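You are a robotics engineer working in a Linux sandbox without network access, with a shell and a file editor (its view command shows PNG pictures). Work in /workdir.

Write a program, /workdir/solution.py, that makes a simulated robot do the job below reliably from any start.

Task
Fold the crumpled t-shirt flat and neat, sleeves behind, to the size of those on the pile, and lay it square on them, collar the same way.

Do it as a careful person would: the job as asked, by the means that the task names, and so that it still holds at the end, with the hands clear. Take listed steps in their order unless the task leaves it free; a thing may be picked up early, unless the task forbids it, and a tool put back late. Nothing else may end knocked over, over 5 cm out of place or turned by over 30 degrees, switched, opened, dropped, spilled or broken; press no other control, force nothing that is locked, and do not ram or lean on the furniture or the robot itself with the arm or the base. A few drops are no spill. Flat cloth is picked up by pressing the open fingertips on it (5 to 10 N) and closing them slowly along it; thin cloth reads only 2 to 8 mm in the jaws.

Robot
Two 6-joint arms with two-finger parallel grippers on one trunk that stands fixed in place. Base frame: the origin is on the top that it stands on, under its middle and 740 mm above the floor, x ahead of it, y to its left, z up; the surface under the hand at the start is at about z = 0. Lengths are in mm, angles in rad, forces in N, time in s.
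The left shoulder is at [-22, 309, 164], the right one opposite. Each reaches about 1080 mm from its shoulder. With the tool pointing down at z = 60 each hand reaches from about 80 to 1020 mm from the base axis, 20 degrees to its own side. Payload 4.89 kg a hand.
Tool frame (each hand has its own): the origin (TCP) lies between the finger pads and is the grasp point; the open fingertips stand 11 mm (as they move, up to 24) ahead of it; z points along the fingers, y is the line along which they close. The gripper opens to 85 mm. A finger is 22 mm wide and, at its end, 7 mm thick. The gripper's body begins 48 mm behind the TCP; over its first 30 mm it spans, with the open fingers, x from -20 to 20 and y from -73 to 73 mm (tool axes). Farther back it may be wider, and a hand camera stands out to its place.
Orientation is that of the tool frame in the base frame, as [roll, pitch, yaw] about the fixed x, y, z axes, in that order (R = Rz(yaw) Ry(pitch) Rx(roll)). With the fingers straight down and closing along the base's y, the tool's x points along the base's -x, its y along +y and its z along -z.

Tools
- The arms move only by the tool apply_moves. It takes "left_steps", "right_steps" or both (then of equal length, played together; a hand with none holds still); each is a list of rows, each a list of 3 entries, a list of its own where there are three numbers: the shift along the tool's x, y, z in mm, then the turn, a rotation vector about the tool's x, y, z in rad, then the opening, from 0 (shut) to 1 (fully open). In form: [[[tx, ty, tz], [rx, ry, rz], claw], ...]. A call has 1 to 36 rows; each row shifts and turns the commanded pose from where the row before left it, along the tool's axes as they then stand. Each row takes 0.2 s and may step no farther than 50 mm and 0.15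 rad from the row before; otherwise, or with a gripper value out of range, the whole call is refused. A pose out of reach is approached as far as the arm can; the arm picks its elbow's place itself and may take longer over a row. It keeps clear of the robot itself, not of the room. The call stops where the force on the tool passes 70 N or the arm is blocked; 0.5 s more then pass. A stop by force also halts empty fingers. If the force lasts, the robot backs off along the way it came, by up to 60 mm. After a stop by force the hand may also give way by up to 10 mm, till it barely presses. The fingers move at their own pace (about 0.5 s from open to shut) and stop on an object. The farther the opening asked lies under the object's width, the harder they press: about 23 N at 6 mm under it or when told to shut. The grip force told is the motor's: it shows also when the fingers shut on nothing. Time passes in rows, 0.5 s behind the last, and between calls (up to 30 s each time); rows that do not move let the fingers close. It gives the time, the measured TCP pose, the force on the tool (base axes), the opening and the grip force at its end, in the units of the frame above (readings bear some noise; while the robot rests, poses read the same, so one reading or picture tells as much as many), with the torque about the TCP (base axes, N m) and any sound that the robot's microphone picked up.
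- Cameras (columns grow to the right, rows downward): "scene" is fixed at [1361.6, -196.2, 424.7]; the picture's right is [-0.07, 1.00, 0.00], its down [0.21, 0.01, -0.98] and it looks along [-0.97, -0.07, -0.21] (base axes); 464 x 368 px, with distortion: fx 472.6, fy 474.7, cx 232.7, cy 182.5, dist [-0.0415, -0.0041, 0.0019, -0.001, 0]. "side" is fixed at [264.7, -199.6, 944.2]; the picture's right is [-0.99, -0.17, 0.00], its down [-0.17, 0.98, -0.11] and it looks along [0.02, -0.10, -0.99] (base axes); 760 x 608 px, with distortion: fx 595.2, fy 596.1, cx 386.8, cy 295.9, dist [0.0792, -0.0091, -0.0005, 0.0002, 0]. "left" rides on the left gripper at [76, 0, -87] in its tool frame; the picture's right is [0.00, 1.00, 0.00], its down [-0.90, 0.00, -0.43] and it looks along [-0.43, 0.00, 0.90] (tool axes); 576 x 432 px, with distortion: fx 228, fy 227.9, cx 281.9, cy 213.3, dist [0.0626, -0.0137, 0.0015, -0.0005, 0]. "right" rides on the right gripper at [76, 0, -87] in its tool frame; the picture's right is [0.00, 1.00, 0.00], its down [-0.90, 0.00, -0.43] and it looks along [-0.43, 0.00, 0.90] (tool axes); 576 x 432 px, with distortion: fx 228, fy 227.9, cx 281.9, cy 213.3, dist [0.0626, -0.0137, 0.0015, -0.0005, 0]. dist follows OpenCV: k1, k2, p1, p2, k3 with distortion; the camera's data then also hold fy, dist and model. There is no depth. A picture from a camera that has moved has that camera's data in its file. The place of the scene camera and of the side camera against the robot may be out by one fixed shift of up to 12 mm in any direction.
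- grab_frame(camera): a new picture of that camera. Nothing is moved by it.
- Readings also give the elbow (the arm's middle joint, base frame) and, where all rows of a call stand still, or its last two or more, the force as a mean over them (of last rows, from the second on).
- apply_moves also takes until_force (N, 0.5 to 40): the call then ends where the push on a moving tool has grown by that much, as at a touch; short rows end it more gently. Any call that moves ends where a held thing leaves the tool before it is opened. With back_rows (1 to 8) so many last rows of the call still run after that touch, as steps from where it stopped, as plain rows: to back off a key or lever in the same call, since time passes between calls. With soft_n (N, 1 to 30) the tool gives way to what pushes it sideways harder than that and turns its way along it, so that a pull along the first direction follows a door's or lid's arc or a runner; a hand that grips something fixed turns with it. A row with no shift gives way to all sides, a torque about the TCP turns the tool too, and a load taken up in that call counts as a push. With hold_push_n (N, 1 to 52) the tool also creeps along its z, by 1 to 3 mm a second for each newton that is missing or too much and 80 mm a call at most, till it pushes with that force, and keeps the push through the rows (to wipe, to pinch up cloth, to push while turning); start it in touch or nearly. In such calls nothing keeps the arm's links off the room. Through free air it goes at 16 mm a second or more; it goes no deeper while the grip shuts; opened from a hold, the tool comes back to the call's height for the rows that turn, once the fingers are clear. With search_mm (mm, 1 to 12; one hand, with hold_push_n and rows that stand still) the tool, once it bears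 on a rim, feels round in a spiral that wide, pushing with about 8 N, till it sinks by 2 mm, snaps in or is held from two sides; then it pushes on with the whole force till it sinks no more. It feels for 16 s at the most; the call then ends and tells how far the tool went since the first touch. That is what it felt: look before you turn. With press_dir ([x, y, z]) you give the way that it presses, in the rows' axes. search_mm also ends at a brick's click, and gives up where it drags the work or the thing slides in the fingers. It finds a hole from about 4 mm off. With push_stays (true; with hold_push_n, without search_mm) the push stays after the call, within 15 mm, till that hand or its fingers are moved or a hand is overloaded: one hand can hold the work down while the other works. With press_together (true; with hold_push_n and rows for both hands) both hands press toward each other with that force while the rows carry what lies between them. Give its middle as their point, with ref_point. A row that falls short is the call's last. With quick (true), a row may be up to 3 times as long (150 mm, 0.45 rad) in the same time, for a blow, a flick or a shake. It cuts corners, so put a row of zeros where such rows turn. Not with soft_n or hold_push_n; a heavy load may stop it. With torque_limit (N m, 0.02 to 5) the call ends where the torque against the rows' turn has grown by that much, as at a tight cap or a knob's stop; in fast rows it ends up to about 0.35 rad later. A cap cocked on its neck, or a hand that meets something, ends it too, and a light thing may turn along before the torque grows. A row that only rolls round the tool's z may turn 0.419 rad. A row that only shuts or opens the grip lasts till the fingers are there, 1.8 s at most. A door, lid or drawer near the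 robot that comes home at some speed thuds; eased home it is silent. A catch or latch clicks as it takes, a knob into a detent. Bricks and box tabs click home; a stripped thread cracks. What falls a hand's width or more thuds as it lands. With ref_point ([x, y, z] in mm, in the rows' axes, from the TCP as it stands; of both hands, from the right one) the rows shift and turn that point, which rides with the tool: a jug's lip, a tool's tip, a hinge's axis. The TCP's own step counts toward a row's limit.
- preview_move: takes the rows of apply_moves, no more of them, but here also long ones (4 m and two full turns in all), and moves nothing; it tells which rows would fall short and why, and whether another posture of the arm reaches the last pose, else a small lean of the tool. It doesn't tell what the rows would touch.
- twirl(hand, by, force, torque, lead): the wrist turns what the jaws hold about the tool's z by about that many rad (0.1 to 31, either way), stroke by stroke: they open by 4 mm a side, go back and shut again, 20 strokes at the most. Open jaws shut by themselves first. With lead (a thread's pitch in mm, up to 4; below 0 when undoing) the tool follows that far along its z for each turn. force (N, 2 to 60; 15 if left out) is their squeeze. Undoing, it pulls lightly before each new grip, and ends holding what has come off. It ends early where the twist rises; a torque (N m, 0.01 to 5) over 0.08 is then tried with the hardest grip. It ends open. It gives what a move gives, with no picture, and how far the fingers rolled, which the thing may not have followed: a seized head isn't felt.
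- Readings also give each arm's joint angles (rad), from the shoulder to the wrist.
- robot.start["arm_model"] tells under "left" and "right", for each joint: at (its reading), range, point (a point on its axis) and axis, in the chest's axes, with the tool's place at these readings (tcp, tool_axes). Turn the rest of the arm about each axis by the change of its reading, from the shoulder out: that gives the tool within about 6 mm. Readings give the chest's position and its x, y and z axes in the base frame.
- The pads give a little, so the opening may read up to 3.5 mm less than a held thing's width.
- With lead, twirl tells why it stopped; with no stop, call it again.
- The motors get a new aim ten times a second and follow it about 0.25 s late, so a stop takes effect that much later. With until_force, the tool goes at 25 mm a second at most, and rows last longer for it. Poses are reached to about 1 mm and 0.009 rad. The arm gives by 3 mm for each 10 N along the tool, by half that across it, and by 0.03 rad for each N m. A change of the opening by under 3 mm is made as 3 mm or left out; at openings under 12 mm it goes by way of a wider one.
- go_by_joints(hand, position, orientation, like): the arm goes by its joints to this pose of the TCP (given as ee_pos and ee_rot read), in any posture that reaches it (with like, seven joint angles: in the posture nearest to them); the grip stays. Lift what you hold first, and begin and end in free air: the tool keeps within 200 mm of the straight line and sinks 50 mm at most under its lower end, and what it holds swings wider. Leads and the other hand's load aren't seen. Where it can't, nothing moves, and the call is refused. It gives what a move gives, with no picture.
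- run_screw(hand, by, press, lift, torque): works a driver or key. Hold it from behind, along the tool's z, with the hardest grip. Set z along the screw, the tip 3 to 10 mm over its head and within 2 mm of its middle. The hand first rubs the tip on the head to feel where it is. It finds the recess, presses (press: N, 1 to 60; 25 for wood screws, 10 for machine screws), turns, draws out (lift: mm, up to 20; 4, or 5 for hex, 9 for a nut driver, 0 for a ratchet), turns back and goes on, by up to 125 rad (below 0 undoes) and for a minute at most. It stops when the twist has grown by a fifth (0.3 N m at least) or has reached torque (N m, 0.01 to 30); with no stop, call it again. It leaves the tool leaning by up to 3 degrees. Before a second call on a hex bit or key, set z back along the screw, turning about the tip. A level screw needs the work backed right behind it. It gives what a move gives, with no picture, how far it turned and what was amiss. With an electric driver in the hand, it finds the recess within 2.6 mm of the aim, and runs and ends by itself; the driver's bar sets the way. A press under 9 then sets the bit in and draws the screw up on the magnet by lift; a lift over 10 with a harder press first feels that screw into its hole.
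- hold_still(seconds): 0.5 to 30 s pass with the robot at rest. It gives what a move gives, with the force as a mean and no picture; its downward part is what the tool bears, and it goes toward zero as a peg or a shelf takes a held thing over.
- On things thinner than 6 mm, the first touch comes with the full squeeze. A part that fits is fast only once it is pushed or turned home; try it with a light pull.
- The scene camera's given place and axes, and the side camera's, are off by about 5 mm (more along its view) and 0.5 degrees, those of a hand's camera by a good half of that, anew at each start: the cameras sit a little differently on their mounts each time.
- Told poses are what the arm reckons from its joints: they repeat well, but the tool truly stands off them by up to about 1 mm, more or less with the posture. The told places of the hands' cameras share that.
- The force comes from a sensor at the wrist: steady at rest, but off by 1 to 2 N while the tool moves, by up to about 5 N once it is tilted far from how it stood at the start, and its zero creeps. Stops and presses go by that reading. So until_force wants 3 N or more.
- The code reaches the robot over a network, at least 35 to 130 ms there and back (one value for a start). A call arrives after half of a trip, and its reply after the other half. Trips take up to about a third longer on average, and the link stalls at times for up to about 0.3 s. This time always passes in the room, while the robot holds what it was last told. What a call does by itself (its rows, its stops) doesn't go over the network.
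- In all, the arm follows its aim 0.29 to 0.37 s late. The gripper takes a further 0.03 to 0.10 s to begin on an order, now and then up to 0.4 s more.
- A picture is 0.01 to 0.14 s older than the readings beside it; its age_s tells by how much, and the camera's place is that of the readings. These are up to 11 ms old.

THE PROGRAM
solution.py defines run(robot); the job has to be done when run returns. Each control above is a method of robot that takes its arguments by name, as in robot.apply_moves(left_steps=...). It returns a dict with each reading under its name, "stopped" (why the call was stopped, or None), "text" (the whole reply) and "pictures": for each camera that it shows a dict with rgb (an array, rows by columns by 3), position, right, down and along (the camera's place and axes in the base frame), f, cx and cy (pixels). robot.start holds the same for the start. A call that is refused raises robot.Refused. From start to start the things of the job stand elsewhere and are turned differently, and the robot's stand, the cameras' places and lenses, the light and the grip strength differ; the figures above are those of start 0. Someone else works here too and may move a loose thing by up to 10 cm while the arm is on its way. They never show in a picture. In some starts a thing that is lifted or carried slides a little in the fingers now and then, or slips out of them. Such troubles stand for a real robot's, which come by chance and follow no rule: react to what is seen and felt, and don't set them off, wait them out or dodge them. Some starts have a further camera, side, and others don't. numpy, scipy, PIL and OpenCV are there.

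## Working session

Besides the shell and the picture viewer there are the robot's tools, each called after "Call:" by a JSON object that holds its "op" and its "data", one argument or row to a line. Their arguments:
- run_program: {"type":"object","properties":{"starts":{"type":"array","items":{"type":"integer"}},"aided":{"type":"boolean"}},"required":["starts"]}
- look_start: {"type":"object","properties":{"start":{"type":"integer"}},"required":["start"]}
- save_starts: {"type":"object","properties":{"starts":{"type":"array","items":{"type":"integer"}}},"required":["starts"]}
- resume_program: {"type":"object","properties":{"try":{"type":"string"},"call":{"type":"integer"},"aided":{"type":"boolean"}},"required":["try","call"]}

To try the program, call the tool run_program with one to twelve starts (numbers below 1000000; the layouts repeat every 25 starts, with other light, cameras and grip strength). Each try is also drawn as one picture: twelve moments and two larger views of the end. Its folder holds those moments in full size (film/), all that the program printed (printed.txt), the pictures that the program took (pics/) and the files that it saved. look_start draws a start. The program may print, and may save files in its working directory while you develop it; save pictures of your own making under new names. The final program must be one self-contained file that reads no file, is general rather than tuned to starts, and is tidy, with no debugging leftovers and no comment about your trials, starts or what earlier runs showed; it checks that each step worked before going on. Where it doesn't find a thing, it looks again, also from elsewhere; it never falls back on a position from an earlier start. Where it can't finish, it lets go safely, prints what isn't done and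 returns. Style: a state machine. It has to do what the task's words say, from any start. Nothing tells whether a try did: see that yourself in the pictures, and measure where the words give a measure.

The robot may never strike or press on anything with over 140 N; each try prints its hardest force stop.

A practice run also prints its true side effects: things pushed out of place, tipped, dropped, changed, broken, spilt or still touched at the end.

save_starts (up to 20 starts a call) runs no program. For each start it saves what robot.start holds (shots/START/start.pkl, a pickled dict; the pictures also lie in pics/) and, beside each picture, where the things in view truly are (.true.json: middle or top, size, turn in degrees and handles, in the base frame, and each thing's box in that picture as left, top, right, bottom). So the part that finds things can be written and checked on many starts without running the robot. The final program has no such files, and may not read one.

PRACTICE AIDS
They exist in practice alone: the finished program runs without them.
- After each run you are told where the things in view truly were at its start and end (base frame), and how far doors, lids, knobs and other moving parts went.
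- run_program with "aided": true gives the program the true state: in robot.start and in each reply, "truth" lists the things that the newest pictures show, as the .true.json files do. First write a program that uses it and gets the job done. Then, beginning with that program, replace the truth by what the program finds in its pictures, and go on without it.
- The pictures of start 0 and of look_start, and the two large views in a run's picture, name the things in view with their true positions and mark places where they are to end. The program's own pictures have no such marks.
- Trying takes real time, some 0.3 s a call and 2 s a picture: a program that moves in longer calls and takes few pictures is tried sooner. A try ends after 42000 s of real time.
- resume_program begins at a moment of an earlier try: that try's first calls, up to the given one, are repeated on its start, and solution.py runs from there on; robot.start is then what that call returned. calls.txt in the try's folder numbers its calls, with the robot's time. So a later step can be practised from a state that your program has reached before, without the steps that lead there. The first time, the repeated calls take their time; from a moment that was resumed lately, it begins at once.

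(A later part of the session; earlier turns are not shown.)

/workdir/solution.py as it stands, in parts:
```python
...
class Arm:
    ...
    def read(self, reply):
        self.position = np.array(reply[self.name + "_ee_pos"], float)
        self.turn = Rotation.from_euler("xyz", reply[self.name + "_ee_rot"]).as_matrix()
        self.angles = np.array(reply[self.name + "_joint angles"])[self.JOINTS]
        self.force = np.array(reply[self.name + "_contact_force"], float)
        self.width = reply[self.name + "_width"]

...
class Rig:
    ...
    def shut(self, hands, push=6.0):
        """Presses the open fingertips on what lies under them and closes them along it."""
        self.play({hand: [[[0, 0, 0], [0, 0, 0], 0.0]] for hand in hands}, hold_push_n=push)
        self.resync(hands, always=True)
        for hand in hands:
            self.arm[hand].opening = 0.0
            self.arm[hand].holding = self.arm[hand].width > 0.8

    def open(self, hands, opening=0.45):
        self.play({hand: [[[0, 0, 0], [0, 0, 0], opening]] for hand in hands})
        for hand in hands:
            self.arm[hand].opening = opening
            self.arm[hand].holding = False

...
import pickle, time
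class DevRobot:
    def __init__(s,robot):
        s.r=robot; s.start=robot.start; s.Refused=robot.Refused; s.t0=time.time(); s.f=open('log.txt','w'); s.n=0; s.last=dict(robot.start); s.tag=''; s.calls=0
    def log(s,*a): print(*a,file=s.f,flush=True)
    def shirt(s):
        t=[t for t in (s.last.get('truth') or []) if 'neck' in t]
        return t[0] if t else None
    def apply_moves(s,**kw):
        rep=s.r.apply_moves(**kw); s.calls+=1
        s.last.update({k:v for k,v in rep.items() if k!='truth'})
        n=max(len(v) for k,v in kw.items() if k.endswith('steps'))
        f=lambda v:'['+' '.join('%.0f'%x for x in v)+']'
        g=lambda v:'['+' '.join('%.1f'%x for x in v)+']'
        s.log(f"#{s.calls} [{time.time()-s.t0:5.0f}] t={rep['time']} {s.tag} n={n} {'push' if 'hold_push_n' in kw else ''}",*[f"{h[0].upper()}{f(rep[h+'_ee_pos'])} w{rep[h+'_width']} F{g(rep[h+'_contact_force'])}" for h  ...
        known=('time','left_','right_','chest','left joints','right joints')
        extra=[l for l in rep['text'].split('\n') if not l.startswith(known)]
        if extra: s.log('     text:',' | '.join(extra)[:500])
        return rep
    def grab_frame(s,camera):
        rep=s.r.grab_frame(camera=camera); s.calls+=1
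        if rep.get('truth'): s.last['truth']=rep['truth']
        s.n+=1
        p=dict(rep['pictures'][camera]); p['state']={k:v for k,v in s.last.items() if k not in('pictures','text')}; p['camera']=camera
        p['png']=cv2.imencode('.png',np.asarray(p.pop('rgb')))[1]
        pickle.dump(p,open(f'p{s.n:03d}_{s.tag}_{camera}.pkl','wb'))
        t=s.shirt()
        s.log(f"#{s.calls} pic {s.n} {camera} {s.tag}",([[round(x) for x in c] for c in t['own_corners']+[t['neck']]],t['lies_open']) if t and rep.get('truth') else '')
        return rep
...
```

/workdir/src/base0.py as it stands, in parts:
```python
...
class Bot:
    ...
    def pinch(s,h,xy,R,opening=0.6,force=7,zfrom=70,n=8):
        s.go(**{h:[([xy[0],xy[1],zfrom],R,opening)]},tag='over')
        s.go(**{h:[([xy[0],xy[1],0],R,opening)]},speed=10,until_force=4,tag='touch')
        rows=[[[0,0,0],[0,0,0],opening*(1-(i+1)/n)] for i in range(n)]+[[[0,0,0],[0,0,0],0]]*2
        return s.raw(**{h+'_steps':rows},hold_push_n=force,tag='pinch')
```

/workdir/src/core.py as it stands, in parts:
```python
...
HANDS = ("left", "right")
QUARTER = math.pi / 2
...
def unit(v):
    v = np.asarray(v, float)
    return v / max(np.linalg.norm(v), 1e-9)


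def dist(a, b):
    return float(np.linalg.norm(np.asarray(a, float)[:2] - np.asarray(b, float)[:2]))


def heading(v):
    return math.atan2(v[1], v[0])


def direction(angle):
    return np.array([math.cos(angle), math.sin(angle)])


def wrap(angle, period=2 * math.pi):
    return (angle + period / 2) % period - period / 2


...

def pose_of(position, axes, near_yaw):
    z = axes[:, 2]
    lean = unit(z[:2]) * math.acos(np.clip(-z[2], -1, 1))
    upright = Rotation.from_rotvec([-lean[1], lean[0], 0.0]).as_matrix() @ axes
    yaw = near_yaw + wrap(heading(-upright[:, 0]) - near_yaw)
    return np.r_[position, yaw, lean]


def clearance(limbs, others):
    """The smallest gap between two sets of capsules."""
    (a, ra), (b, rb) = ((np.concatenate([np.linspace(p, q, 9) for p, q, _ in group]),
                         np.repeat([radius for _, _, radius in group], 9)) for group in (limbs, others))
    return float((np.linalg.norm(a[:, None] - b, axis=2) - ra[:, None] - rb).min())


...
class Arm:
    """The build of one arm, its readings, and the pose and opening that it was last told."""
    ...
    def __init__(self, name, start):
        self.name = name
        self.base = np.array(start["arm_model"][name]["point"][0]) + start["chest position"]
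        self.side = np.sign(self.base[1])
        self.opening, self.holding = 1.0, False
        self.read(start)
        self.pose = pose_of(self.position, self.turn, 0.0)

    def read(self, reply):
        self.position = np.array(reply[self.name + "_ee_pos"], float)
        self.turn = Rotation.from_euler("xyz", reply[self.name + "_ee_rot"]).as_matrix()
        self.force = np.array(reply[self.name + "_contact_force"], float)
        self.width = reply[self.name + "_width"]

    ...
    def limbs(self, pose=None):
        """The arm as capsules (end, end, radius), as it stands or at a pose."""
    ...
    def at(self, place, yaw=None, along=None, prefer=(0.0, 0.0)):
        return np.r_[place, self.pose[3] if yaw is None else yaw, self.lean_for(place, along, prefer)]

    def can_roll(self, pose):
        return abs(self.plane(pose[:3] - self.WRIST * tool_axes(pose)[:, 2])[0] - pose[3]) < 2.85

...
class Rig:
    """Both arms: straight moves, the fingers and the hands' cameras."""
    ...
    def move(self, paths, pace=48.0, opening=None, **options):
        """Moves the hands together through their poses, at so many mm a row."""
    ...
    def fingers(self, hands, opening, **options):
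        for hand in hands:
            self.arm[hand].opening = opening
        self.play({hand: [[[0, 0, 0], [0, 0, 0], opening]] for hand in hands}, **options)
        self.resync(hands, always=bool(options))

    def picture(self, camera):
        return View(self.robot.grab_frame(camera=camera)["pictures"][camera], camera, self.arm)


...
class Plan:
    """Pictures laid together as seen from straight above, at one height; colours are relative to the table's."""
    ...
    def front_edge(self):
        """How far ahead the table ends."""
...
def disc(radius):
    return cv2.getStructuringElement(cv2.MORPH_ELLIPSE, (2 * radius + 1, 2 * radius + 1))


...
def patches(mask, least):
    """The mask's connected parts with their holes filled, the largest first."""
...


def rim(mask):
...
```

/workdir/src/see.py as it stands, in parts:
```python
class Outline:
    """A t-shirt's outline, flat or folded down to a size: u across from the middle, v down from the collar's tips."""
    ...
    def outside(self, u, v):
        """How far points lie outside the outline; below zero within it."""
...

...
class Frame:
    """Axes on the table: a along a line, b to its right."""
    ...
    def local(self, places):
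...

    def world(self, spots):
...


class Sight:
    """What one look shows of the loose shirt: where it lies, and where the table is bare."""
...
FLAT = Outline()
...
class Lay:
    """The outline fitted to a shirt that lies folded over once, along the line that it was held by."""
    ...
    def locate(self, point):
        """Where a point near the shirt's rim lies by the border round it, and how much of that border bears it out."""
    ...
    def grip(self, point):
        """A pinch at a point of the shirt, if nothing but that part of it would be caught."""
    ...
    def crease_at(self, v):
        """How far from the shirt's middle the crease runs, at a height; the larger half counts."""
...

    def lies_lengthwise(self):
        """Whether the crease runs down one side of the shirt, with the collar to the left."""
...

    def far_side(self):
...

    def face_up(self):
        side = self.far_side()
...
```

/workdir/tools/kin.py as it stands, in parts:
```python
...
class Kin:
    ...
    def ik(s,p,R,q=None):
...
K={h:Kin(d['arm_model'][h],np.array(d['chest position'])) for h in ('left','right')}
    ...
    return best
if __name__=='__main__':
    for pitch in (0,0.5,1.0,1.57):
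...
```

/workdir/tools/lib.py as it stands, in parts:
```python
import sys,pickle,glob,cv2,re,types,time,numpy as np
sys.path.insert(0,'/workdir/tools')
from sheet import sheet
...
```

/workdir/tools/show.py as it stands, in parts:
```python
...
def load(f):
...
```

View /workdir/view/a.png

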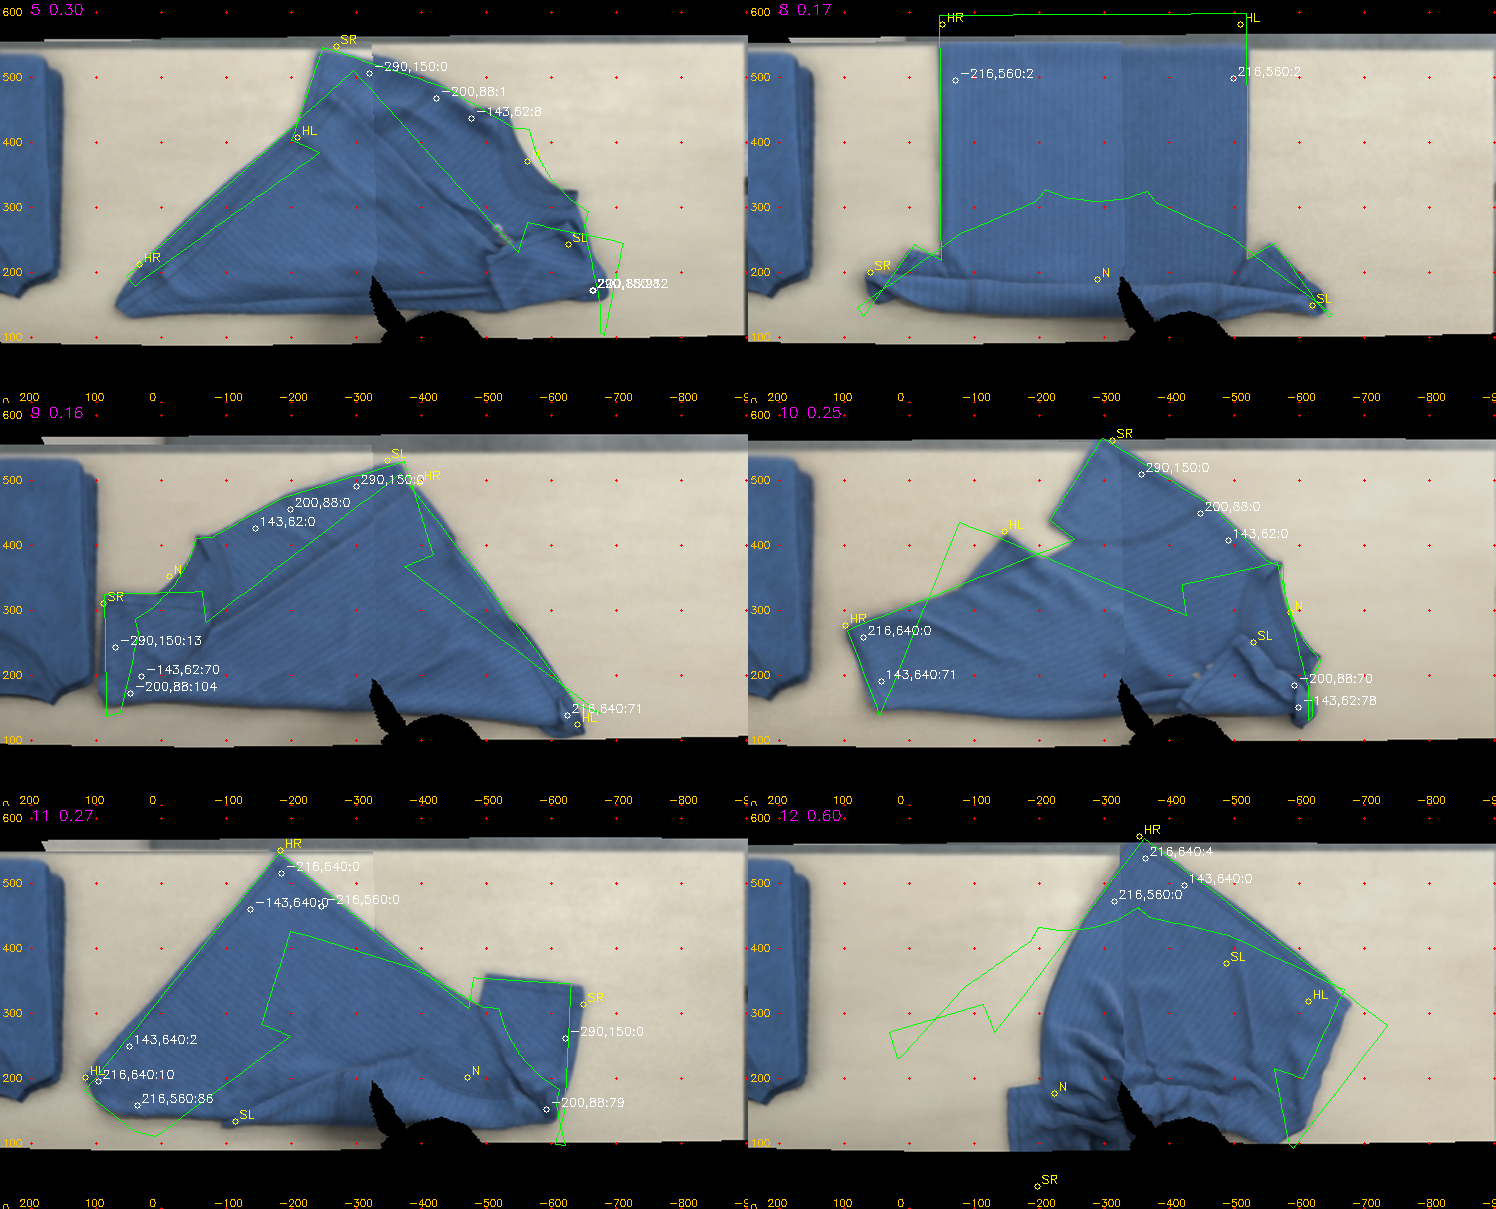

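```bash
cd /workdir; cat >> src/see.py <<'E'


class Packet:
    """A folded shirt's silhouette: its size, and axes with a from the collar's tips to the far end."""

    def __init__(self, sight, collar=None):
        middle, sides, angle = cv2.minAreaRect(sight.rim.astype(np.float32))
        along = direction(math.radians(angle) + (0 if sides[0] > sides[1] else QUARTER))
        ways = (along, -along) if collar is None else [along * -np.sign(along @ collar)]
        self.misfit, self.frame, self.width, self.length = min((self.fit(sight, middle, way) for way in ways), key=lambda f: f[0])
        a, b = self.frame.local(sight.border).T
        self.bulge = float(max(np.abs(b).max() - self.width / 2, a.max() - self.length, -a.min()))

    @staticmethod
    def fit(sight, middle, way):
        frame = Frame(middle, way)
        for _ in range(2):
            a, b = frame.local(sight.border).T
            lines = [np.polyfit(a[on], b[on], 1) for on in
                     ((side * b > 0.3 * np.ptp(b)) & (a > a.min() + 70) & (a < a.max() - 25) for side in (1, -1))]
            slope, offset = np.mean(lines, axis=0)
            frame = Frame(frame.origin + offset * frame.across, frame.along + slope * frame.across)
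        width = float(lines[0][1] - lines[1][1])
        a, b = frame.local(sight.border).T
        top = a < a.min() + 70
        top &= np.abs(b) < width / 2 - 15
        shoulders = np.median(a[top] - [Outline.top(u) for u in b[top]])
        length = float(np.median(a[(a > a.max() - 50) & (np.abs(b) < width / 2 - 25)]) - shoulders)
        frame = Frame(frame.origin + shoulders * frame.along, frame.along)
        a, b = frame.local(sight.border).T
        return float(np.abs(Outline(width, length).outside(b, a)).mean()), frame, width, length
E
cat > src/job.py <<'E'


# ---------------------------------------------------------------- the job

class GiveUp(Exception):
    """The job cannot be finished."""


class Job:
    """A state machine: each state does one step, checks it and returns the next state."""
    LOOKOUT = {"left": (300, -80, 560), "right": (330, -580, 560)}
    ASIDE = {"left": (420, 230, 420), "right": (380, -640, 330)}
    NEAR_LINE = 172.0
    SKEW = 0.14
    OPENING = 0.42
    MOST_STEPS = 45

    def __init__(self, robot):
        self.rig = Rig(robot)
        self.left, self.right = self.rig["left"], self.rig["right"]
        self.edge = self.pile_patch = self.pile = self.pile_top = None
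        self.sight = self.lay = self.held = self.tip = self.grips = self.span = None
        self.turning_over = False

    def run(self):
        state = self.find_pile
        for _ in range(self.MOST_STEPS):
            try:
                state = state()
            except Stopped:
                state = self.recover
            if state is None:
                return
        raise GiveUp("it took too many attempts")

    # ---- looking

    def go(self, places, yaw=0.0):
        """Lifts empty hands and takes them to places."""
        paths = {}
        for hand, place in places.items():
            arm = self.rig[hand]
            here = arm.pose[:3]
            clear = np.r_[here[:2] + 0.3 * (np.array(place[:2]) - here[:2]), max(here[2], 200)]
            paths[hand] = [arm.at(np.r_[here[:2], max(here[2], 85)], prefer=arm.pose[4:]), arm.at(clear), arm.at(place, yaw)]
            if here[2] > 180:
                paths[hand] = paths[hand][2:]
        self.rig.move(paths, pace=95)

    def views(self, places):
        self.go(places)
        return [self.rig.picture(hand) for hand in places]

    def folded_patches(self, plan):
        """The blue patches that look like a folded shirt, the squarest first."""
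        found = []
        for patch in patches(plan.blue & (plan.xy[..., 0] < self.edge + 25), 60000):
            sides = cv2.minAreaRect(rim(patch))[1]
            found.append((patch.sum() / (sides[0] * sides[1]), max(sides) / min(sides), patch))
        return [patch for fill, aspect, patch in sorted(found, key=lambda f: -f[0]) if fill > 0.86 and aspect < 1.7]

    def see_shirt(self, views, z=4.0):
        plan = Plan(views, z)
        was = plan.xy[self.pile_patch > 0].mean(0)
        for patch in self.folded_patches(plan):
            if dist(plan.xy[patch > 0].mean(0), was) < 150 and abs(patch.sum() / self.pile_patch.sum() - 1) < 0.12:
                self.pile_patch = patch
        known = (plan.seen & (plan.xy[..., 0] < self.edge - 3) & (cv2.dilate(self.pile_patch, disc(6)) == 0)).astype(np.uint8)
        found = patches(plan.blue & known, 3000)
        return Sight(plan, found[0], known) if found else None

    def measure_pile(self):
        """Feels for the pile's height and takes its outline from above."""
        middle = Plan([]).xy[self.pile_patch > 0].mean(0)
        spot = middle + [40, -30]
        self.go({"left": [*spot, 130]})
        if self.pile_top is None:
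            try:
                self.rig.move({"left": [self.left.at([*spot, 100]), self.left.at([*spot, 20])]}, pace=[48, 10], until_force=3.0)
            except Stopped:
                self.pile_top = self.left.position[2] - 19
        plan = Plan(self.views({"left": [middle[0] + 20, middle[1] - 20, 530]}), self.pile_top - 10)
        found = [patch for patch in self.folded_patches(plan) if dist(plan.xy[patch > 0].mean(0), middle) < 150]
        if not found:
            return False
        self.pile = Packet(Sight(plan, found[0], plan.seen.astype(np.uint8)))
        self.pile.length -= 12
        self.pile.width -= 4
        self.pile.frame.origin += 12 * self.pile.frame.along
        return True

    # ---- handling

    def pinch_pose(self, hand, place, yaw, z=32.0):
        return self.rig[hand].at([*place, z], yaw, along=direction(yaw))

    def pinch(self, poses):
        """Sets the open fingertips on the cloth and shuts them along it; tells whether every hand holds some."""
        paths = {}
        for hand, pose in poses.items():
            paths[hand] = [pose + [0, 0, lift, 0, 0, 0] for lift in (130, 24, 0)]
        self.rig.move(paths, pace=[95, 55, 12], opening=self.OPENING)
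        self.rig.fingers(poses, 0.0, hold_push_n=6.0)
        return all(self.rig[hand].holding for hand in poses)

    def let_go(self, hands=HANDS):
        self.rig.fingers(hands, self.OPENING)

    def carry(self, lefts, rights, pace, yaw=-QUARTER):
        self.rig.move({arm.name: [arm.at(place, yaw, along=(1, 0)) for place in places]
                       for arm, places in ((self.left, lefts), (self.right, rights))}, pace=pace)

    def tension(self):
        return float((self.right.force - self.left.force)[:2] @ unit((self.left.pose - self.right.pose)[:2])) / 2

    def stretch(self, most):
        """Draws the hands apart until the cloth between them is taut."""
        for _ in range(7):
            tension, span = self.tension(), dist(self.left.pose, self.right.pose)
            if 3.3 < tension < 11 or (tension < 11 and span > most - 5):
                return
            step = np.array([0, -18 if tension >= 11 else min(24 if tension < 2.3 else 13, (most - span) / 2), 0])
            self.carry([self.left.pose[:3] + step], [self.right.pose[:3] - step], 48)

    # ---- states

    def find_pile(self):
        for places in (self.LOOKOUT, {"left": (380, 200, 560), "right": (330, -760, 560)}):
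            plan = Plan(self.views(places))
            self.edge = plan.front_edge()
            found = self.folded_patches(plan)
            if found:
                self.pile_patch = found[0]
                break
        else:
            raise GiveUp("the pile was not found")
        if plan.xy[self.pile_patch > 0].mean(0)[1] < 100 or self.edge > 640:
            raise GiveUp("the pile or the table's free edge lies where both hands cannot work")
        if not self.measure_pile():
            return self.find_pile
        return self.survey

    def survey(self):
        """Looks at the shirt and decides what to do with it."""
        held, self.held = self.held, None
        turned_over, self.turning_over = self.turning_over, False
        self.sight = self.see_shirt(self.views(self.LOOKOUT), 4.0 if held else 20.0)
        if self.sight is None:
            self.sight = self.see_shirt(self.views({"left": (200, 0, 560), "right": (250, -780, 560)}), 20.0)
        if self.sight is None:
            raise GiveUp("the shirt is not on the table")
        self.lay = Lay(self.sight, held) if held else None
        if self.lay and self.lay.misfit < 0.45:
            if turned_over and self.near_side_is_folded():
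                return self.fold_far_side
            self.grips = self.side_grips()
            if self.grips:
                return self.take_side
        self.tip = self.best_tip()
        return self.draw_out

    def near_side_is_folded(self):
        lay = self.lay
        return (lay.lies_lengthwise() and not lay.face_up()
                and all(abs(lay.crease_at(v) - self.pile.width / 2) < 17 for v in (50, 400)))

    def side_poses(self, shoulder, hem):
        """The poses that pinch these two places across the line between them, if the arms can take them together."""
        line = wrap(heading(shoulder - hem) - QUARTER) - QUARTER
        if max(shoulder[0], hem[0]) > self.edge - 22 or shoulder[1] < -400 or dist(shoulder, hem) < 300 or abs(line + QUARTER) > 1.6:
            return None
        poses = {"left": self.pinch_pose("left", shoulder, line), "right": self.pinch_pose("right", hem, line)}
        if any(np.linalg.norm(pose[4:]) > 0.65 or not self.rig[hand].can_roll(pose) for hand, pose in poses.items()):
            return None
        return poses if clearance(self.left.limbs(poses["left"]), self.right.limbs(poses["right"])) > 35 else None

    def side_grips(self):
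        """The best pinches on one shoulder and on the hem below it: hung from them, the shirt folds along that line."""
        fold, pairs = self.pile.width / 2, []
        for side in (1, -1):
            tops = [(u, Outline.top(u) + 21) for u in (fold, fold - 30, 175, 205, 250, 300)]
            hems = [(u, Outline.LENGTH - 19) for u in (fold, fold - 30, 180, 216)] + [(216, v) for v in (600, 560, 520)]
            tops, hems = ([grip for grip in (self.lay.grip(np.array([side * u, v])) for u, v in points) if grip] for points in (tops, hems))
            for top in tops:
                for hem in hems:
                    off = abs(abs(top.point[0]) - fold) + abs(abs(hem.point[0]) - fold) + Outline.LENGTH - hem.point[1]
                    pairs.append((top.cost + hem.cost + 0.6 * off, top, hem))
        for _, top, hem in sorted(pairs, key=lambda pair: pair[0]):
            if self.side_poses(top.place, hem.place):
                return top, hem
        return None

    def best_tip(self):
        """Where to draw the shirt out by: a corner of its hem if one shows, else what sticks out most."""
        sight, places = self.sight, []
        if self.lay and self.lay.misfit < 0.62:
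            grips = [self.lay.grip(np.array([u, Outline.LENGTH - 12])) for u in (12 - Outline.HALF, Outline.HALF - 12)]
            places = [grip.place for grip in sorted(filter(None, grips), key=lambda grip: grip.cost)]
        origin = self.lay.crease.origin if self.lay else sight.middle
        reach = self.lay.crease.local(sight.rim)[:, 1] if self.lay else np.linalg.norm(sight.rim - origin, axis=1)
        for place in places + list(sight.rim[np.argsort(-reach)][::12]):
            place, inward = sight.inward(place, 19 if self.lay else 26)
            pose = self.tip_pose("right", place, inward)
            if place[0] < self.edge - 15 and place[1] < 160 and np.linalg.norm(pose[4:]) < 0.45 and dist(place, (0, 0)) > 170:
                return pose
        raise GiveUp("the shirt lies out of reach")

    def tip_pose(self, hand, place, inward):
        pose = self.pinch_pose(hand, place, wrap(inward + 1.0, math.pi) - 1.0)
        return pose if self.rig[hand].can_roll(pose) else self.pinch_pose(hand, place, pose[3] + math.pi * -np.sign(pose[3]))

    def draw_out(self):
        """Hangs the shirt from the right hand and lays it down as a rope: its tail is the part farthest from the grip."""
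        self.go({"left": self.ASIDE["left"], "right": [*self.tip[:2], 300]}, self.tip[3] / 2)
        if not self.pinch({"right": self.tip}):
            self.let_go()
            return self.survey
        return self.lay_rope

    def lay_rope(self):
        right = self.right
        rise = np.r_[(right.pose[:2] + [400, -80]) / 2, max(right.pose[2], 380)]
        self.rig.move({"left": [self.left.at(self.ASIDE["left"])],
                       "right": [right.at(rise), right.at([410, -70, 860], -QUARTER)]}, pace=80)
        self.rig.move({"right": [right.at([405, -130, 760]), right.at([400, -760, 130])]}, pace=60)
        return self.take_tail

    def take_tail(self):
        sight = self.see_shirt(self.views({"left": self.LOOKOUT["left"]}), 10.0)
        if sight is None:
            self.let_go()
            return self.survey
        tail = sight.rim[np.argmax(np.linalg.norm(sight.rim - self.right.pose[:2], axis=1))]
        place, inward = sight.inward(tail, 17)
        place[0] = min(place[0], self.edge - 18)
        if place[1] < -390:
            self.let_go()
            self.tip = self.tip_pose("right", place, inward)
            return self.draw_out
        if not self.pinch({"left": self.tip_pose("left", place, inward)}):
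            self.let_go(["left"])
            self.go({"left": self.ASIDE["left"]})
            return self.lay_rope
        self.span = (min(dist(place, self.right.pose) + 70, 660), 800)
        self.grips = None
        return self.spread

    def take_side(self):
        top, hem = self.grips
        poses = self.side_poses(top.place, hem.place)
        if not self.pinch(poses):
            self.let_go()
            self.held = list(self.lay.crease.world(self.lay.held))
            return self.survey
        length, apart = dist(top.point, hem.point), dist(top.place, hem.place)
        self.span = (apart + 12, apart + 12) if abs(length - apart) < 25 else (length - 30, length + 25)
        self.turning_over = (self.lay.lies_lengthwise() and self.lay.face_up()
                             and np.sign(top.point[0]) == self.lay.far_side())
        return self.spread

    def spread(self):
        """Hangs the shirt from both hands beyond the table's edge, and drags it back over the edge to lie flat."""
        span, most = self.span
        beyond = self.edge + 85
        middle = -300 if self.grips is None else -330
        rise = [np.r_[arm.pose[:2] + 0.25 * (np.array([beyond, middle + way * span / 2]) - arm.pose[:2]), 260]
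                for arm, way in ((self.left, 1), (self.right, -1))]
        self.rig.move({arm.name: [arm.at(place, 0.75 * arm.pose[3] - 0.25 * QUARTER),
                                  arm.at([beyond - 30, middle + way * span / 2, 570], -QUARTER, along=(1, 0))]
                       for arm, place, way in zip((self.left, self.right), rise, (1, -1))}, pace=75)
        if most > span:
            self.stretch(most)
        span = dist(self.left.pose, self.right.pose)
        line = direction(QUARTER + (self.SKEW if self.turning_over else 0))
        pile_side = self.pile.frame.origin[1] - self.pile.width / 2
        left = min(max(span - 675, -85), pile_side - 100)
        ends = [np.array([self.NEAR_LINE, -420]) + line * ((left + 420) / line[1] - back) for back in (0, span - 5)]
        paths = [[[beyond, ends[0][1] + 45 - back, 490], [beyond - 20, ends[0][1] + 45 - back, 70], [*end, 37]]
                 for end, back in zip(ends, (0, span))]
        self.carry(*paths, [70, 70, 52])
        self.let_go()
        self.held = ends
        return self.survey

    def fold_far_side(self):
        """The shirt lies on its face with the near side folded in: turns the far side and its sleeve over."""
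        lay, side, crease = self.lay, self.lay.far_side(), self.lay.crease
        for u in (285, 275, 265, 255, 245, 235):
            sleeve = lay.locate(np.array([side * u, Outline.top(u) + 26]))[0]
            if sleeve[0] < self.edge - 22:
                break
        for u in (220, 210, 200, 190):
            corner = lay.locate(np.array([side * u, Outline.LENGTH - 22]))[0]
            if corner[0] < self.edge - 22:
                break
        yaw = heading(crease.along) - math.pi
        poses = {"left": self.pinch_pose("left", sleeve, yaw), "right": self.pinch_pose("right", corner, yaw)}
        if not self.pinch(poses):
            self.let_go()
            self.held, self.turning_over = list(crease.world(lay.held)), True
            return self.survey
        paths = {}
        for hand, pose in poses.items():
            a, b = crease.local(pose[:2])[0]
            end = 2 * self.pile.width - b + self.FOLD_SLACK
            paths[hand] = [self.rig[hand].at([*crease.world([a, end + (b - end) * (1 + math.cos(t)) / 2])[0],
                                              32 + 8 * t / math.pi + 0.42 * (b - end) * math.sin(t)],
                                             prefer=crease.across * self.FOLD_LEAN * t / math.pi)
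                           for t in np.linspace(0, math.pi, 7)[1:]]
        self.rig.move(paths, pace=30)
        self.let_go()
        return self.take_shoulders

    FOLD_SLACK, FOLD_LEAN = 22.0, 0.45
    GRIP_IN, GRIP_DOWN = 26.0, 18.0

    def take_shoulders(self):
        """Checks the long strip that the shirt now is, and pinches its two shoulders."""
        self.sight = self.see_shirt(self.views(self.LOOKOUT), 8.0)
        self.strip = strip = Packet(self.sight, collar=self.lay.crease.along)
        if not self.strip_is_neat():
            self.held = list(self.lay.crease.world(self.lay.held))
            return self.survey
        self.measure_pile()
        u = strip.width / 2 - self.GRIP_IN
        self.shoulder = (u, Outline.top(strip.width / 2) + self.GRIP_DOWN)
        yaw = heading(strip.frame.along) + QUARTER
        self.go(self.LOOKOUT)
        if not self.pinch({hand: self.pinch_pose(hand, strip.frame.world([self.shoulder[1], way * u])[0], yaw)
                           for hand, way in (("left", 1), ("right", -1))}):
            self.let_go()
            return self.take_shoulders
        return self.stack

    def strip_is_neat(self):
        strip = self.strip
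        return abs(strip.width - self.pile.width) < 20 and strip.bulge < 20 and abs(strip.length - Outline.LENGTH) < 35

    END_LEAN = (0.0, 0.0)

    def pair(self, middle, z, along, prefer=((0, 0), (0, 0)), lean_along=None):
        """Poses for both hands at the shoulders' span, the line from them to the hem pointing along a heading."""
        frame = Frame(middle, direction(along))
        return [arm.at([*frame.world([0, -way * self.shoulder[0]])[0], z], along - QUARTER, lean_along, lean)
                for arm, way, lean in zip((self.left, self.right), (1, -1), prefer)]

    def stack(self):
        """Lifts the strip, sets its hem on the pile and lays the rest back over it, collar last."""
        pile, top = self.pile, self.pile_top
        along = heading(pile.frame.along)
        start = (self.left.pose[:2] + self.right.pose[:2]) / 2
        turn = self.left.pose[3] + QUARTER
        free = Outline.LENGTH - self.shoulder[1] - 18
        tuck = Outline.LENGTH - pile.length - 10
        touch = top + 24 + free + 5

        def over(a):
            return pile.frame.world([a, 0])[0]

        def play(stops, pace):
            self.rig.move(dict(zip(HANDS, zip(*stops))), pace=pace)

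        play([self.pair(start + [40, 0], 150, turn), self.pair(start + [90, 20], 380, turn - 0.15),
              self.pair([350, 70], touch + 10, (turn + along) / 2), self.pair(over(pile.length - tuck + 5), touch + 22, along)], [45, 60, 60, 40])
        self.hanging()
        end = self.shoulder[1] + 12
        radius = pile.length - end
        play([self.pair(over(pile.length - tuck + 20), touch - 8, along), self.pair(over(pile.length + 25), touch - tuck - 12, along)], [25, 35])
        self.hanging()
        play([self.pair(over(pile.length - radius * math.sin(t) * (1 - 0.1 * math.sin(2 * t))), top + 42 + radius * math.cos(t) * (1 - 0.1 * math.sin(2 * t)), along,
                        (np.array(self.END_LEAN) * t / QUARTER, (0.3 * t / QUARTER, 0)))
              for t in np.linspace(0, QUARTER, 7)[1:]], 35)
        self.let_go()
        return self.inspect

    def hanging(self):
        pass

    def inspect(self):
        middle = self.pile.frame.world([self.pile.length / 2, 0])[0]
        self.go({"left": [middle[0] + 20, middle[1] - 20, 530], "right": self.ASIDE["right"]})
        self.rig.picture("left")
        return None

    def recover(self):
        """After a slip or a stop: whatever is still held goes back on the table."""
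        self.held, self.turning_over = None, False
        holders = [arm for arm in (self.left, self.right) if arm.holding]
        if len(holders) == 2:
            self.let_go(["left"])
        elif len(holders) == 0:
            self.let_go()
            return self.survey
        else:
            self.let_go([hand for hand in HANDS if not self.rig[hand].holding])
        if self.right.holding:
            self.go({"left": self.ASIDE["left"]})
            return self.lay_rope
        self.go({"right": self.ASIDE["right"]})
        left = self.left
        self.rig.move({"left": [left.at([*left.pose[:2], max(left.pose[2], 420)]), left.at([400, -20, 780]), left.at([380, -330, 130])]}, pace=60)
        self.let_go()
        return self.survey
E
cat > src/dev.py <<'E'

import pickle, time
class Enough(Exception): pass
class DevRobot:
    def __init__(s,robot):
        s.r=robot; s.start=robot.start; s.Refused=robot.Refused; s.t0=time.time(); s.f=open('log.txt','w'); s.n=0; s.last=dict(robot.start); s.tag=''; s.calls=0
    def log(s,*a): print(*a,file=s.f,flush=True)
    def shirt(s):
        t=[t for t in (s.last.get('truth') or []) if 'neck' in t]
        return t[0] if t else None
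    def apply_moves(s,**kw):
        rep=s.r.apply_moves(**kw); s.calls+=1
        s.last.update({k:v for k,v in rep.items() if k!='truth'})
        n=max(len(v) for k,v in kw.items() if k.endswith('steps'))
        f=lambda v:'['+' '.join('%.0f'%x for x in v)+']'
        g=lambda v:'['+' '.join('%.1f'%x for x in v)+']'
        s.log(f"#{s.calls} [{time.time()-s.t0:5.0f}] t={rep['time']} {s.tag} n={n} {'push' if 'hold_push_n' in kw else ''}",*[f"{h[0].upper()}{f(rep[h+'_ee_pos'])} w{rep[h+'_width']} F{g(rep[h+'_contact_force'])}" for h in HANDS], 'STOP '+rep['stopped'][:90] if rep['stopped'] else '')
        known=('time','left_','right_','chest','left joints','right joints','stops so far','stopped in')
        extra=[l for l in rep['text'].split('\n') if l and not l.startswith(known)]
        if extra: s.log('     text:',' | '.join(extra)[:500])
        return rep
    def grab_frame(s,camera):
        rep=s.r.grab_frame(camera=camera); s.calls+=1
        if rep.get('truth'): s.last['truth']=rep['truth']
        s.n+=1
        p=dict(rep['pictures'][camera]); p['state']={k:v for k,v in s.last.items() if k not in('pictures','text')}; p['camera']=camera
        p['png']=cv2.imencode('.png',np.asarray(p.pop('rgb')))[1]
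        pickle.dump(p,open(f'p{s.n:03d}_{s.tag}_{camera}.pkl','wb'))
        t=s.shirt()
        s.log(f"#{s.calls} pic {s.n} {camera} {s.tag}",([[round(x) for x in c] for c in t['own_corners']+[t['neck']]],t['lies_open']) if t and rep.get('truth') else '')
        return rep
    def __getattr__(s,name):
        def call(**kw):
            s.calls+=1
            return getattr(s.r,name)(**kw)
        return call

def dev_top(plan,marks=(),label='',box=(0,620,-900,480),scale=1.0):
    im=np.clip(plan.colour*[215,208,190],0,255).astype('u1')
    i0,i1=[int((x-plan.LOW[0])/2) for x in box[:2]]; j0,j1=[int((y-plan.LOW[1])/2) for y in box[2:]]
    im=im[i0:i1,j0:j1][::-1,::-1,::-1].copy()
    def px(p): return (int(((box[3]-p[1])/2-0.5)*scale),int(((box[1]-p[0])/2-0.5)*scale))
    for x in range(-300,1000,100):
        for y in range(-1100,800,100): cv2.circle(im,px((x,y)),1,(0,0,255),-1)
    for m in marks:
        if isinstance(m[0],str):
            cv2.circle(im,px(m[1]),3,m[2],1); cv2.putText(im,m[0],(px(m[1])[0]+4,px(m[1])[1]-3),0,0.4,m[2],1)
        else: cv2.polylines(im,[np.array([px(q) for q in m[0]])],True,m[1],1)
    cv2.putText(im,label,(4,14),0,0.45,(255,0,255),1)
    return im

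STATES=('find_pile','survey','draw_out','lay_rope','take_tail','take_side','spread','fold_far_side','take_shoulders','stack','inspect','recover','tuck_in','restack','adjust')
def instrument(job,r,limit=1e9):
    count=[0]
    def wrapped(name,f):
        def g():
            r.tag=name
            if r.last.get('time',0)>limit and name in('draw_out','take_side'): raise Enough()
            r.log('--',name,'at call',r.calls); sight=job.sight
            nxt=f()
            if name in('survey','take_shoulders','take_tail','inspect') and job.sight is not None and job.sight is not sight:
                count[0]+=1; mk=[]; lab=f"{count[0]} t={r.last.get('time')} {name}>{getattr(nxt,'tag',None)}"
                t=r.shirt()
                if t: mk+=[(n,c,(0,255,255)) for n,c in zip(['HR','HL','SL','SR','N'],t['own_corners']+[t['neck']])]
                lay=job.lay
                if name=='survey' and lay:
                    O=FLAT.corners; O=np.concatenate([np.linspace(a,b,20) for a,b in zip(O,np.roll(O,-1,0))])
                    mk.append(([lay.place(p) for p in O],(0,255,0)))
                    lab+=f' mis {lay.misfit:.2f} lw {lay.lies_lengthwise()} up {lay.face_up()} cr {lay.crease_at(50):.0f} {lay.crease_at(640):.0f}'
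                    r.log('   halves',lay.halves.round(2).tolist())
                if getattr(nxt,'tag','')=='take_side': mk+=[(f'{q.point[0]:.0f},{q.point[1]:.0f}',q.place,(255,255,255)) for q in job.grips]
                if getattr(nxt,'tag','')=='draw_out': mk.append(('tip',job.tip,(255,255,255)))
                if name=='take_shoulders':
                    s=job.strip; lab+=f' w {s.width:.0f} l {s.length:.0f} bulge {s.bulge:.0f} mis {s.misfit:.1f}'
                    mk.append((s.frame.world(Outline(s.width,s.length).corners[:,::-1]),(0,255,0)))
                if job.pile: mk.append((job.pile.frame.world(Outline(job.pile.width,job.pile.length).corners[:,::-1]),(0,128,255)))
                r.log('  ',lab); cv2.imwrite(f'v{count[0]:02d}.jpg',dev_top(job.sight.plan,mk,lab))
            if name in('find_pile','take_shoulders') and job.pile:
                p=job.pile; r.log('   pile',p.frame.world([p.length/2,0]).round(),round(math.degrees(heading(p.frame.along)),1),round(p.width),round(p.length),'top',job.pile_top,'edge',job.edge)
            return nxt
        g.tag=name
        return g
    for name in STATES:
        if hasattr(job,name): setattr(job,name,wrapped(name,getattr(job,name)))
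LAY={(309,-197):0,(304,-154):1,(289,-202):2,(281,-151):3,(270,-202):4,(284,-181):5,(298,-200):6,(241,-172):7,(286,-156):8,(326,-277):9,(274,-186):10,(296,-235):11,(338,-174):12,(284,-185):13,(244,-181):14,(261,-191):15,(275,-183):16,(286,-202):17,(322,-139):18,(305,-229):19,(340,-270):20,(293,-207):21,(346,-225):22,(314,-205):23,(260,-186):24}
def layout(r):
    c=r.shirt()['centre']; return LAY[min(LAY,key=lambda k:dist(k,c))]
E
cat > src/e5.py <<'E'

def run(robot):
    r=DevRobot(robot); L=layout(r); r.log('layout',L,time.ctime())
    job=Job(r)
    job.END_LEAN=[(0,0),(-0.2,-0.7)][L//2%2]
    job.strip_is_neat=lambda: True
    def hanging():
        for c in ('right','left','side','scene'): r.grab_frame(camera=c)
    job.hanging=hanging
    inspect=job.inspect
    def inspect2():
        inspect(); r.grab_frame(camera='side'); r.grab_frame(camera='scene')
    job.inspect=inspect2
    if L<9:
        first=job.best_tip
        def tip():
            job.best_tip=first
            c=r.shirt()['own_corners'][L%2]
            return job.pinch_pose('right',np.array(c[:2]),0.0)
        job.best_tip=tip
    instrument(job,r,limit=105)
    try: job.run()
    except (Enough,GiveUp) as e: r.log('END',repr(e))
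    except Exception:
        import traceback; r.log(traceback.format_exc()); print('crash')
    r.log(time.ctime())
E
cat > tools/mock.py <<'E'
"""Stand-in for the robot: kinematics, clearances and a paper-like cloth."""
import sys,pickle,json,os,numpy as np,importlib.util,cv2,math
sys.path.insert(0,'/workdir/tools')
from kin import Kin
from scipy.spatial.transform import Rotation as Rot
from scipy.spatial import cKDTree
SIDE=np.array([(0,17),(45,12),(78,0),(93,18),(206,68),(365,185),(277,307),(236,283),(236,660)],float)
POLY=np.r_[SIDE,SIDE[:0:-1]*[-1,1]]
G=np.stack(np.meshgrid(np.arange(-366,367,3.),np.arange(0,661,3.)),-1).reshape(-1,2)
G=G[[cv2.pointPolygonTest(POLY.astype('f4'),tuple(map(float,p)),False)>=0 for p in G]]
def nrm(v): return v/np.linalg.norm(v)
class Mock:
    class Refused(Exception): pass
    def __init__(s,n,m):
        d=pickle.load(open(f'/workdir/shots/{n}/start.pkl','rb')); s.start=d; s.m=m; s.rng=np.random.default_rng(n)
        d['truth']=json.load(open(f'/workdir/shots/{n}/pics/000_side.true.json'))['things']
        s.K={h:Kin(d['arm_model'][h],np.array(d['chest position'])) for h in('left','right')}
        s.q={h:s.K[h].at.copy() for h in s.K}; s.p={h:np.array(d[h+'_ee_pos']) for h in s.K}; s.R={h:Rot.from_euler('xyz',d[h+'_ee_rot']).as_matrix() for h in s.K}
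        s.w={h:85. for h in s.K}; s.t=0; s.arms={h:m.Arm(h,d) for h in s.K}
        t=[t for t in d['truth'] if 'neck' in t][0]
        s.P=np.array(t['centre'][:2])+(G-[0,330])*[.5,.55]; s.hold={}; s.top={}; s.face=0; s.pile=np.array([161,244 if n%25 in(9,20) else 294.]); s.f={h:np.zeros(3) for h in s.K}
    def rep(s,stopped=None):
        r={'stopped':stopped,'text':'','time':round(s.t,1),'pictures':{}}
        for h in s.K:
            r[h+'_ee_pos']=s.p[h].round(1).tolist(); r[h+'_ee_rot']=Rot.from_matrix(s.R[h]).as_euler('xyz').tolist()
            q=s.q[h]; r[h+'_joint angles']=[q[0],q[1],0,*q[2:]]; r[h+'_contact_force']=s.f[h].tolist(); r[h+'_width']=s.w[h]
        return r
    def cloth(s):
        hs=list(s.hold)
        if len(hs)==1 and s.top[hs[0]]>700:
            h=hs[0]; d=np.linalg.norm(G-G[s.hold[h]],axis=1); e=G[d.argmax()]-G[s.hold[h]]; c=(G-G[s.hold[h]])@nrm(e[::-1]*[1,-1])
            s.P=s.p[h][:2]+np.c_[c*0.25,d-170]; s.face=0
        if len(hs)==2:
            a,b=G[s.hold['left']],G[s.hold['right']]; A,B=s.p['left'][:2],s.p['right'][:2]
            T=max(0,np.linalg.norm(A-B)-np.linalg.norm(a-b)+20)*0.15; u=np.r_[nrm(A-B),0]; s.f={'left':-T*u,'right':T*u}
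            e=nrm(a-b); E=nrm(A-B); c=(G-b)@(e[::-1]*[1,-1])
            if np.linalg.norm(A-B)<300 and min(s.top.values())>500:
                u=np.where(abs(G[:,0])>143,np.sign(G[:,0])*286-G[:,0],G[:,0]); v=np.where(G[:,1]>372,744-G[:,1],G[:,1])
                s.P=(A+B)/2+np.c_[v-a[1]-12,u]; s.face=1
            elif min(s.top.values())>400:
                s.P=(A+B)/2+np.outer((G-(a+b)/2)@e,E)+np.outer(abs(c)-30,E[::-1]*[1,-1]); s.face=-np.sign(a[0])
            elif min(s.top.values())>45 and max(s.top.values())<200 and s.p['left'][2]<60:
                g=nrm(np.array([s.P[G[:,0]==0][0]-s.P[G[:,0]==0][-1]])[0]); n=g[::-1]*[1,-1]
                mid=(s.at+B)/2@n-11; d=s.P0@n-mid; s.P=s.P0-2*np.outer(np.maximum(d,0),n)
        else: s.f={h:np.zeros(3) for h in s.K}
    def apply_moves(s,**kw):
        k=3 if kw.get('quick') else 1
        ns=[len(kw[h+'_steps']) for h in s.K if h+'_steps' in kw]; assert len(set(ns))==1 and 1<=ns[0]<=36
        s.t+=0.2*ns[0]+0.8+(1 if 'hold_push_n' in kw else 0)
        bad={h:[] for h in s.K}; near=(999,); pole=(999,); stopped=None
        for i in range(ns[0]):
            for h in s.K:
                if h+'_steps' not in kw: continue
                d,rv,o=kw[h+'_steps'][i]
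                assert np.linalg.norm(d)<=50*k+1e-6 and np.linalg.norm(rv)<=0.15*k and 0<=o<=1,(d,rv,o)
                s.p[h]=s.p[h]+s.R[h]@d; s.R[h]=s.R[h]@Rot.from_rotvec(rv).as_matrix()
                if o>0: s.hold.pop(h,None)
                elif 'hold_push_n' in kw:
                    dd=np.linalg.norm(s.P-s.p[h][:2],axis=1)
                    if dd.min()<10:
                        c=np.flatnonzero(dd<dd.min()+2.5); s.hold[h]=c[np.argmin(abs(G[c,0]))]; s.top[h]=0; s.at=s.p['right'][:2].copy(); s.P0=s.P.copy()
                s.w[h]=round(o*85,1) if o>0 else 3.0*(h in s.hold)
                if h in s.hold: s.top[h]=max(s.top[h],s.p[h][2])
                s.q[h],e=s.K[h].ik(s.p[h],s.R[h],s.q[h])
                W=s.p[h]-242*s.R[h][:,2]; rr=np.linalg.norm((W-s.K[h].pt[0])[:2])
                if e>2 or rr<np.interp(s.p[h][2],[300,600],[258,170]) or abs(np.sin(s.q[h][4]))<0.25: bad[h].append((s.p[h].round().tolist(),round(e),round(rr),s.q[h].round(2).tolist()))
                if 'until_force' in kw and s.p[h][2]<59: stopped='touch'
            r=s.rep()
            for a in s.arms.values(): a.read(r)
            L={h:a.limbs() for h,a in s.arms.items()}
            near=min(near,(round(s.m.clearance(L['left'],L['right'])),i,s.p['left'].round().tolist(),s.p['right'].round().tolist()))
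            for h in L: pole=min(pole,(round(s.m.clearance(L[h],[(np.array([0,0,0.]),np.array([0,0,60.]),45),(np.array([-60,0,105.]),np.array([45,0,105.]),33),(np.array([0,0,100.]),np.array([-120,0,800.]),18)])),h,s.p[h].round().tolist()))
            if stopped: break
        s.cloth()
        for h in s.K:
            if bad[h]: print('  REACH',round(s.t),s.dev.tag,h,len(bad[h]),bad[h][0],bad[h][-1])
        if near[0]<40: print('  ARMS',round(s.t),s.dev.tag,near)
        if pole[0]<25: print('  POLE',round(s.t),s.dev.tag,pole)
        return s.rep(stopped)
    def grab_frame(s,camera):
        p=dict(s.start['pictures'][camera])
        if camera in s.K:
            R=s.R[camera]; p['position']=s.p[camera]+R@[76,0,-87]; p['right']=R@[0,1,0]; p['down']=R@[-.903,0,-.43]; p['along']=R@[-.43,0,.903]; p['dist']=np.zeros(5)
            v,u=np.mgrid[:432,:576]; ray=((u-p['cx'])/p['f'])[...,None]*p['right']+((v-p['cy'])/p.get('fy',p['f']))[...,None]*p['down']+p['along']
            def px(P): return np.round((np.asarray(P)[...,::-1]+[1200,400])/2).astype('i4')
            tex=np.full((700,1100,3),(205,198,178),'u1'); m=np.zeros((700,1100),'u1'); q=np.clip(px(s.P),0,[1099,699]); m[q[:,1],q[:,0]]=1
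            tex[cv2.morphologyEx(m,cv2.MORPH_CLOSE,np.ones((4,4),'u1'))>0]=(58,92,145)
            if s.face>0:
                q=np.clip(px(s.P[(abs(abs(G[:,0])-70)<45)&(abs(G[:,1]-200)<12)]),0,[1099,699]); m[:]=0; m[q[:,1],q[:,0]]=1; tex[cv2.dilate(m,np.ones((2,2),'u1'))>0]=(200,200,200)
            tex[475:]=(120,125,128)
            pl=np.zeros((700,1100),'u1'); cv2.fillPoly(pl,[px(s.pile+s.m.Outline(290,384).corners[:,::-1]-[12,0])],1)
            def hit(z):
                P=p['position']-ray*((p['position'][2]-z)/np.minimum(ray[...,2:],-1e-3)); return ((P[...,1]+1200)/2).astype('f4'),((P[...,0]+400)/2).astype('f4')
            p['rgb']=cv2.remap(tex,*hit(4),1,borderValue=(120,125,128)); p['rgb'][cv2.remap(pl,*hit(29),0)>0]=(58,92,145)
        r=s.rep(); r['pictures']={camera:p}
        t=dict([t for t in s.start['truth'] if 'neck' in t][0]); at=lambda u,v:[*s.P[np.linalg.norm(G-[u,v],axis=1).argmin()],5]
        t['own_corners']=[at(-230,655),at(230,655),at(360,185),at(-360,185)]; t['neck']=at(0,18); r['truth']=[t]; return r
    def preview_move(s,**kw): return {'text':'every row is in reach'}
    def hold_still(s,seconds): s.t+=seconds; return s.rep()
if __name__=='__main__':
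    spec=importlib.util.spec_from_file_location('solution','/workdir/solution.py'); m=importlib.util.module_from_spec(spec); spec.loader.exec_module(m)
    for n in sys.argv[1:]:
        os.system(f'rm -rf /tmp/mock{n}; mkdir -p /tmp/mock{n}'); os.chdir(f'/tmp/mock{n}')
        r=Mock(int(n),m); r.dev=type('D',(),{'tag':''})
        if hasattr(m,'DevRobot'):
            init=getattr(m,'_init',m.DevRobot.__init__); m._init=init
            def new(self,robot): init(self,robot); robot.dev=self
            m.DevRobot.__init__=new
        m.run(r); print('start',n,'sim time',round(r.t))
E
cat src/core.py src/see.py src/job.py src/dev.py src/e5.py > solution.py; time python3 tools/mock.py 0; grep -v "^#" /tmp/mock0/log.txt
```

```text
  POLE 14 draw_out (14, 'right', [193.0, -19.0, 32.0])
  POLE 16 draw_out (14, 'right', [193.0, -19.0, 32.0])
  ARMS 61 survey (-30, 3, [225.0, -78.0, 260.0], [238.0, -633.0, 260.0])
  POLE 73 spread (20, 'left', [125.0, -85.0, 37.0])
  POLE 74 spread (20, 'left', [125.0, -85.0, 37.0])
  ARMS 76 survey (-40, 3, [198.0, -83.0, 260.0], [258.0, -628.0, 260.0])
  ARMS 97 take_shoulders (32, 5, [150.0, -86.0, 219.0], [356.0, -129.0, 219.0])
  POLE 97 take_shoulders (20, 'left', [125.0, -87.0, 44.0])
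  ARMS 99 take_shoulders (36, 0, [125.0, -87.0, 32.0], [360.0, -54.0, 32.0])
  POLE 99 take_shoulders (21, 'left', [125.0, -87.0, 32.0])
  ARMS 104 stack (32, 2, [165.0, -87.0, 150.0], [400.0, -54.0, 150.0])
  ARMS 112 stack (-24, 17, [230.0, 412.0, 73.0], [230.0, 176.0, 73.0])
  ARMS 113 stack (-24, 0, [230.0, 412.0, 73.0], [230.0, 176.0, 73.0])
  ARMS 116 inspect (-24, 0, [230.0, 412.0, 85.0], [230.0, 176.0, 85.0])
start 0 sim time 116
layout 0 Mon Dec 28 21:22:06 2026
-- find_pile at call 0
   pile [[347. 294.]] -0.0 291 375 top 31.0 edge 552.0
-- survey at call 7
   1 t=10.0 survey>draw_out
-- draw_out at call 10
-- lay_rope at call 13
-- take_tail at call 15
-- spread at call 19
-- survey at call 25
   halves [[0.8, 25.0, 401.0], [0.8, 25.0, 400.0]]
   2 t=43.6 survey>take_side mis 0.06 lw False up False cr 384 221
-- take_side at call 28
-- spread at call 30
-- survey at call 34
   halves [[-0.05, 151.0, 351.0], [-0.05, 151.0, 351.0]]
   3 t=60.8 survey>take_side mis 0.05 lw True up True cr 135 167
-- take_side at call 37
-- spread at call 39
-- survey at call 42
   halves [[-0.01, 136.0, 350.0], [-0.01, 136.0, 350.0]]
   4 t=76.4 survey>fold_far_side mis 0.06 lw True up False cr 134 138
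-- fold_far_side at call 45
-- take_shoulders at call 49
   5 t=99.0 take_shoulders>stack w 289 l 655 bulge 2 mis 0.8
   pile [[347. 294.]] -0.0 291 375 top 31.0 edge 552.0
-- stack at call 58
-- inspect at call 70
Mon Dec 28 21:22:16 2026
real	0m11.135s
user	0m11.888s
sys	0m1.193s
```

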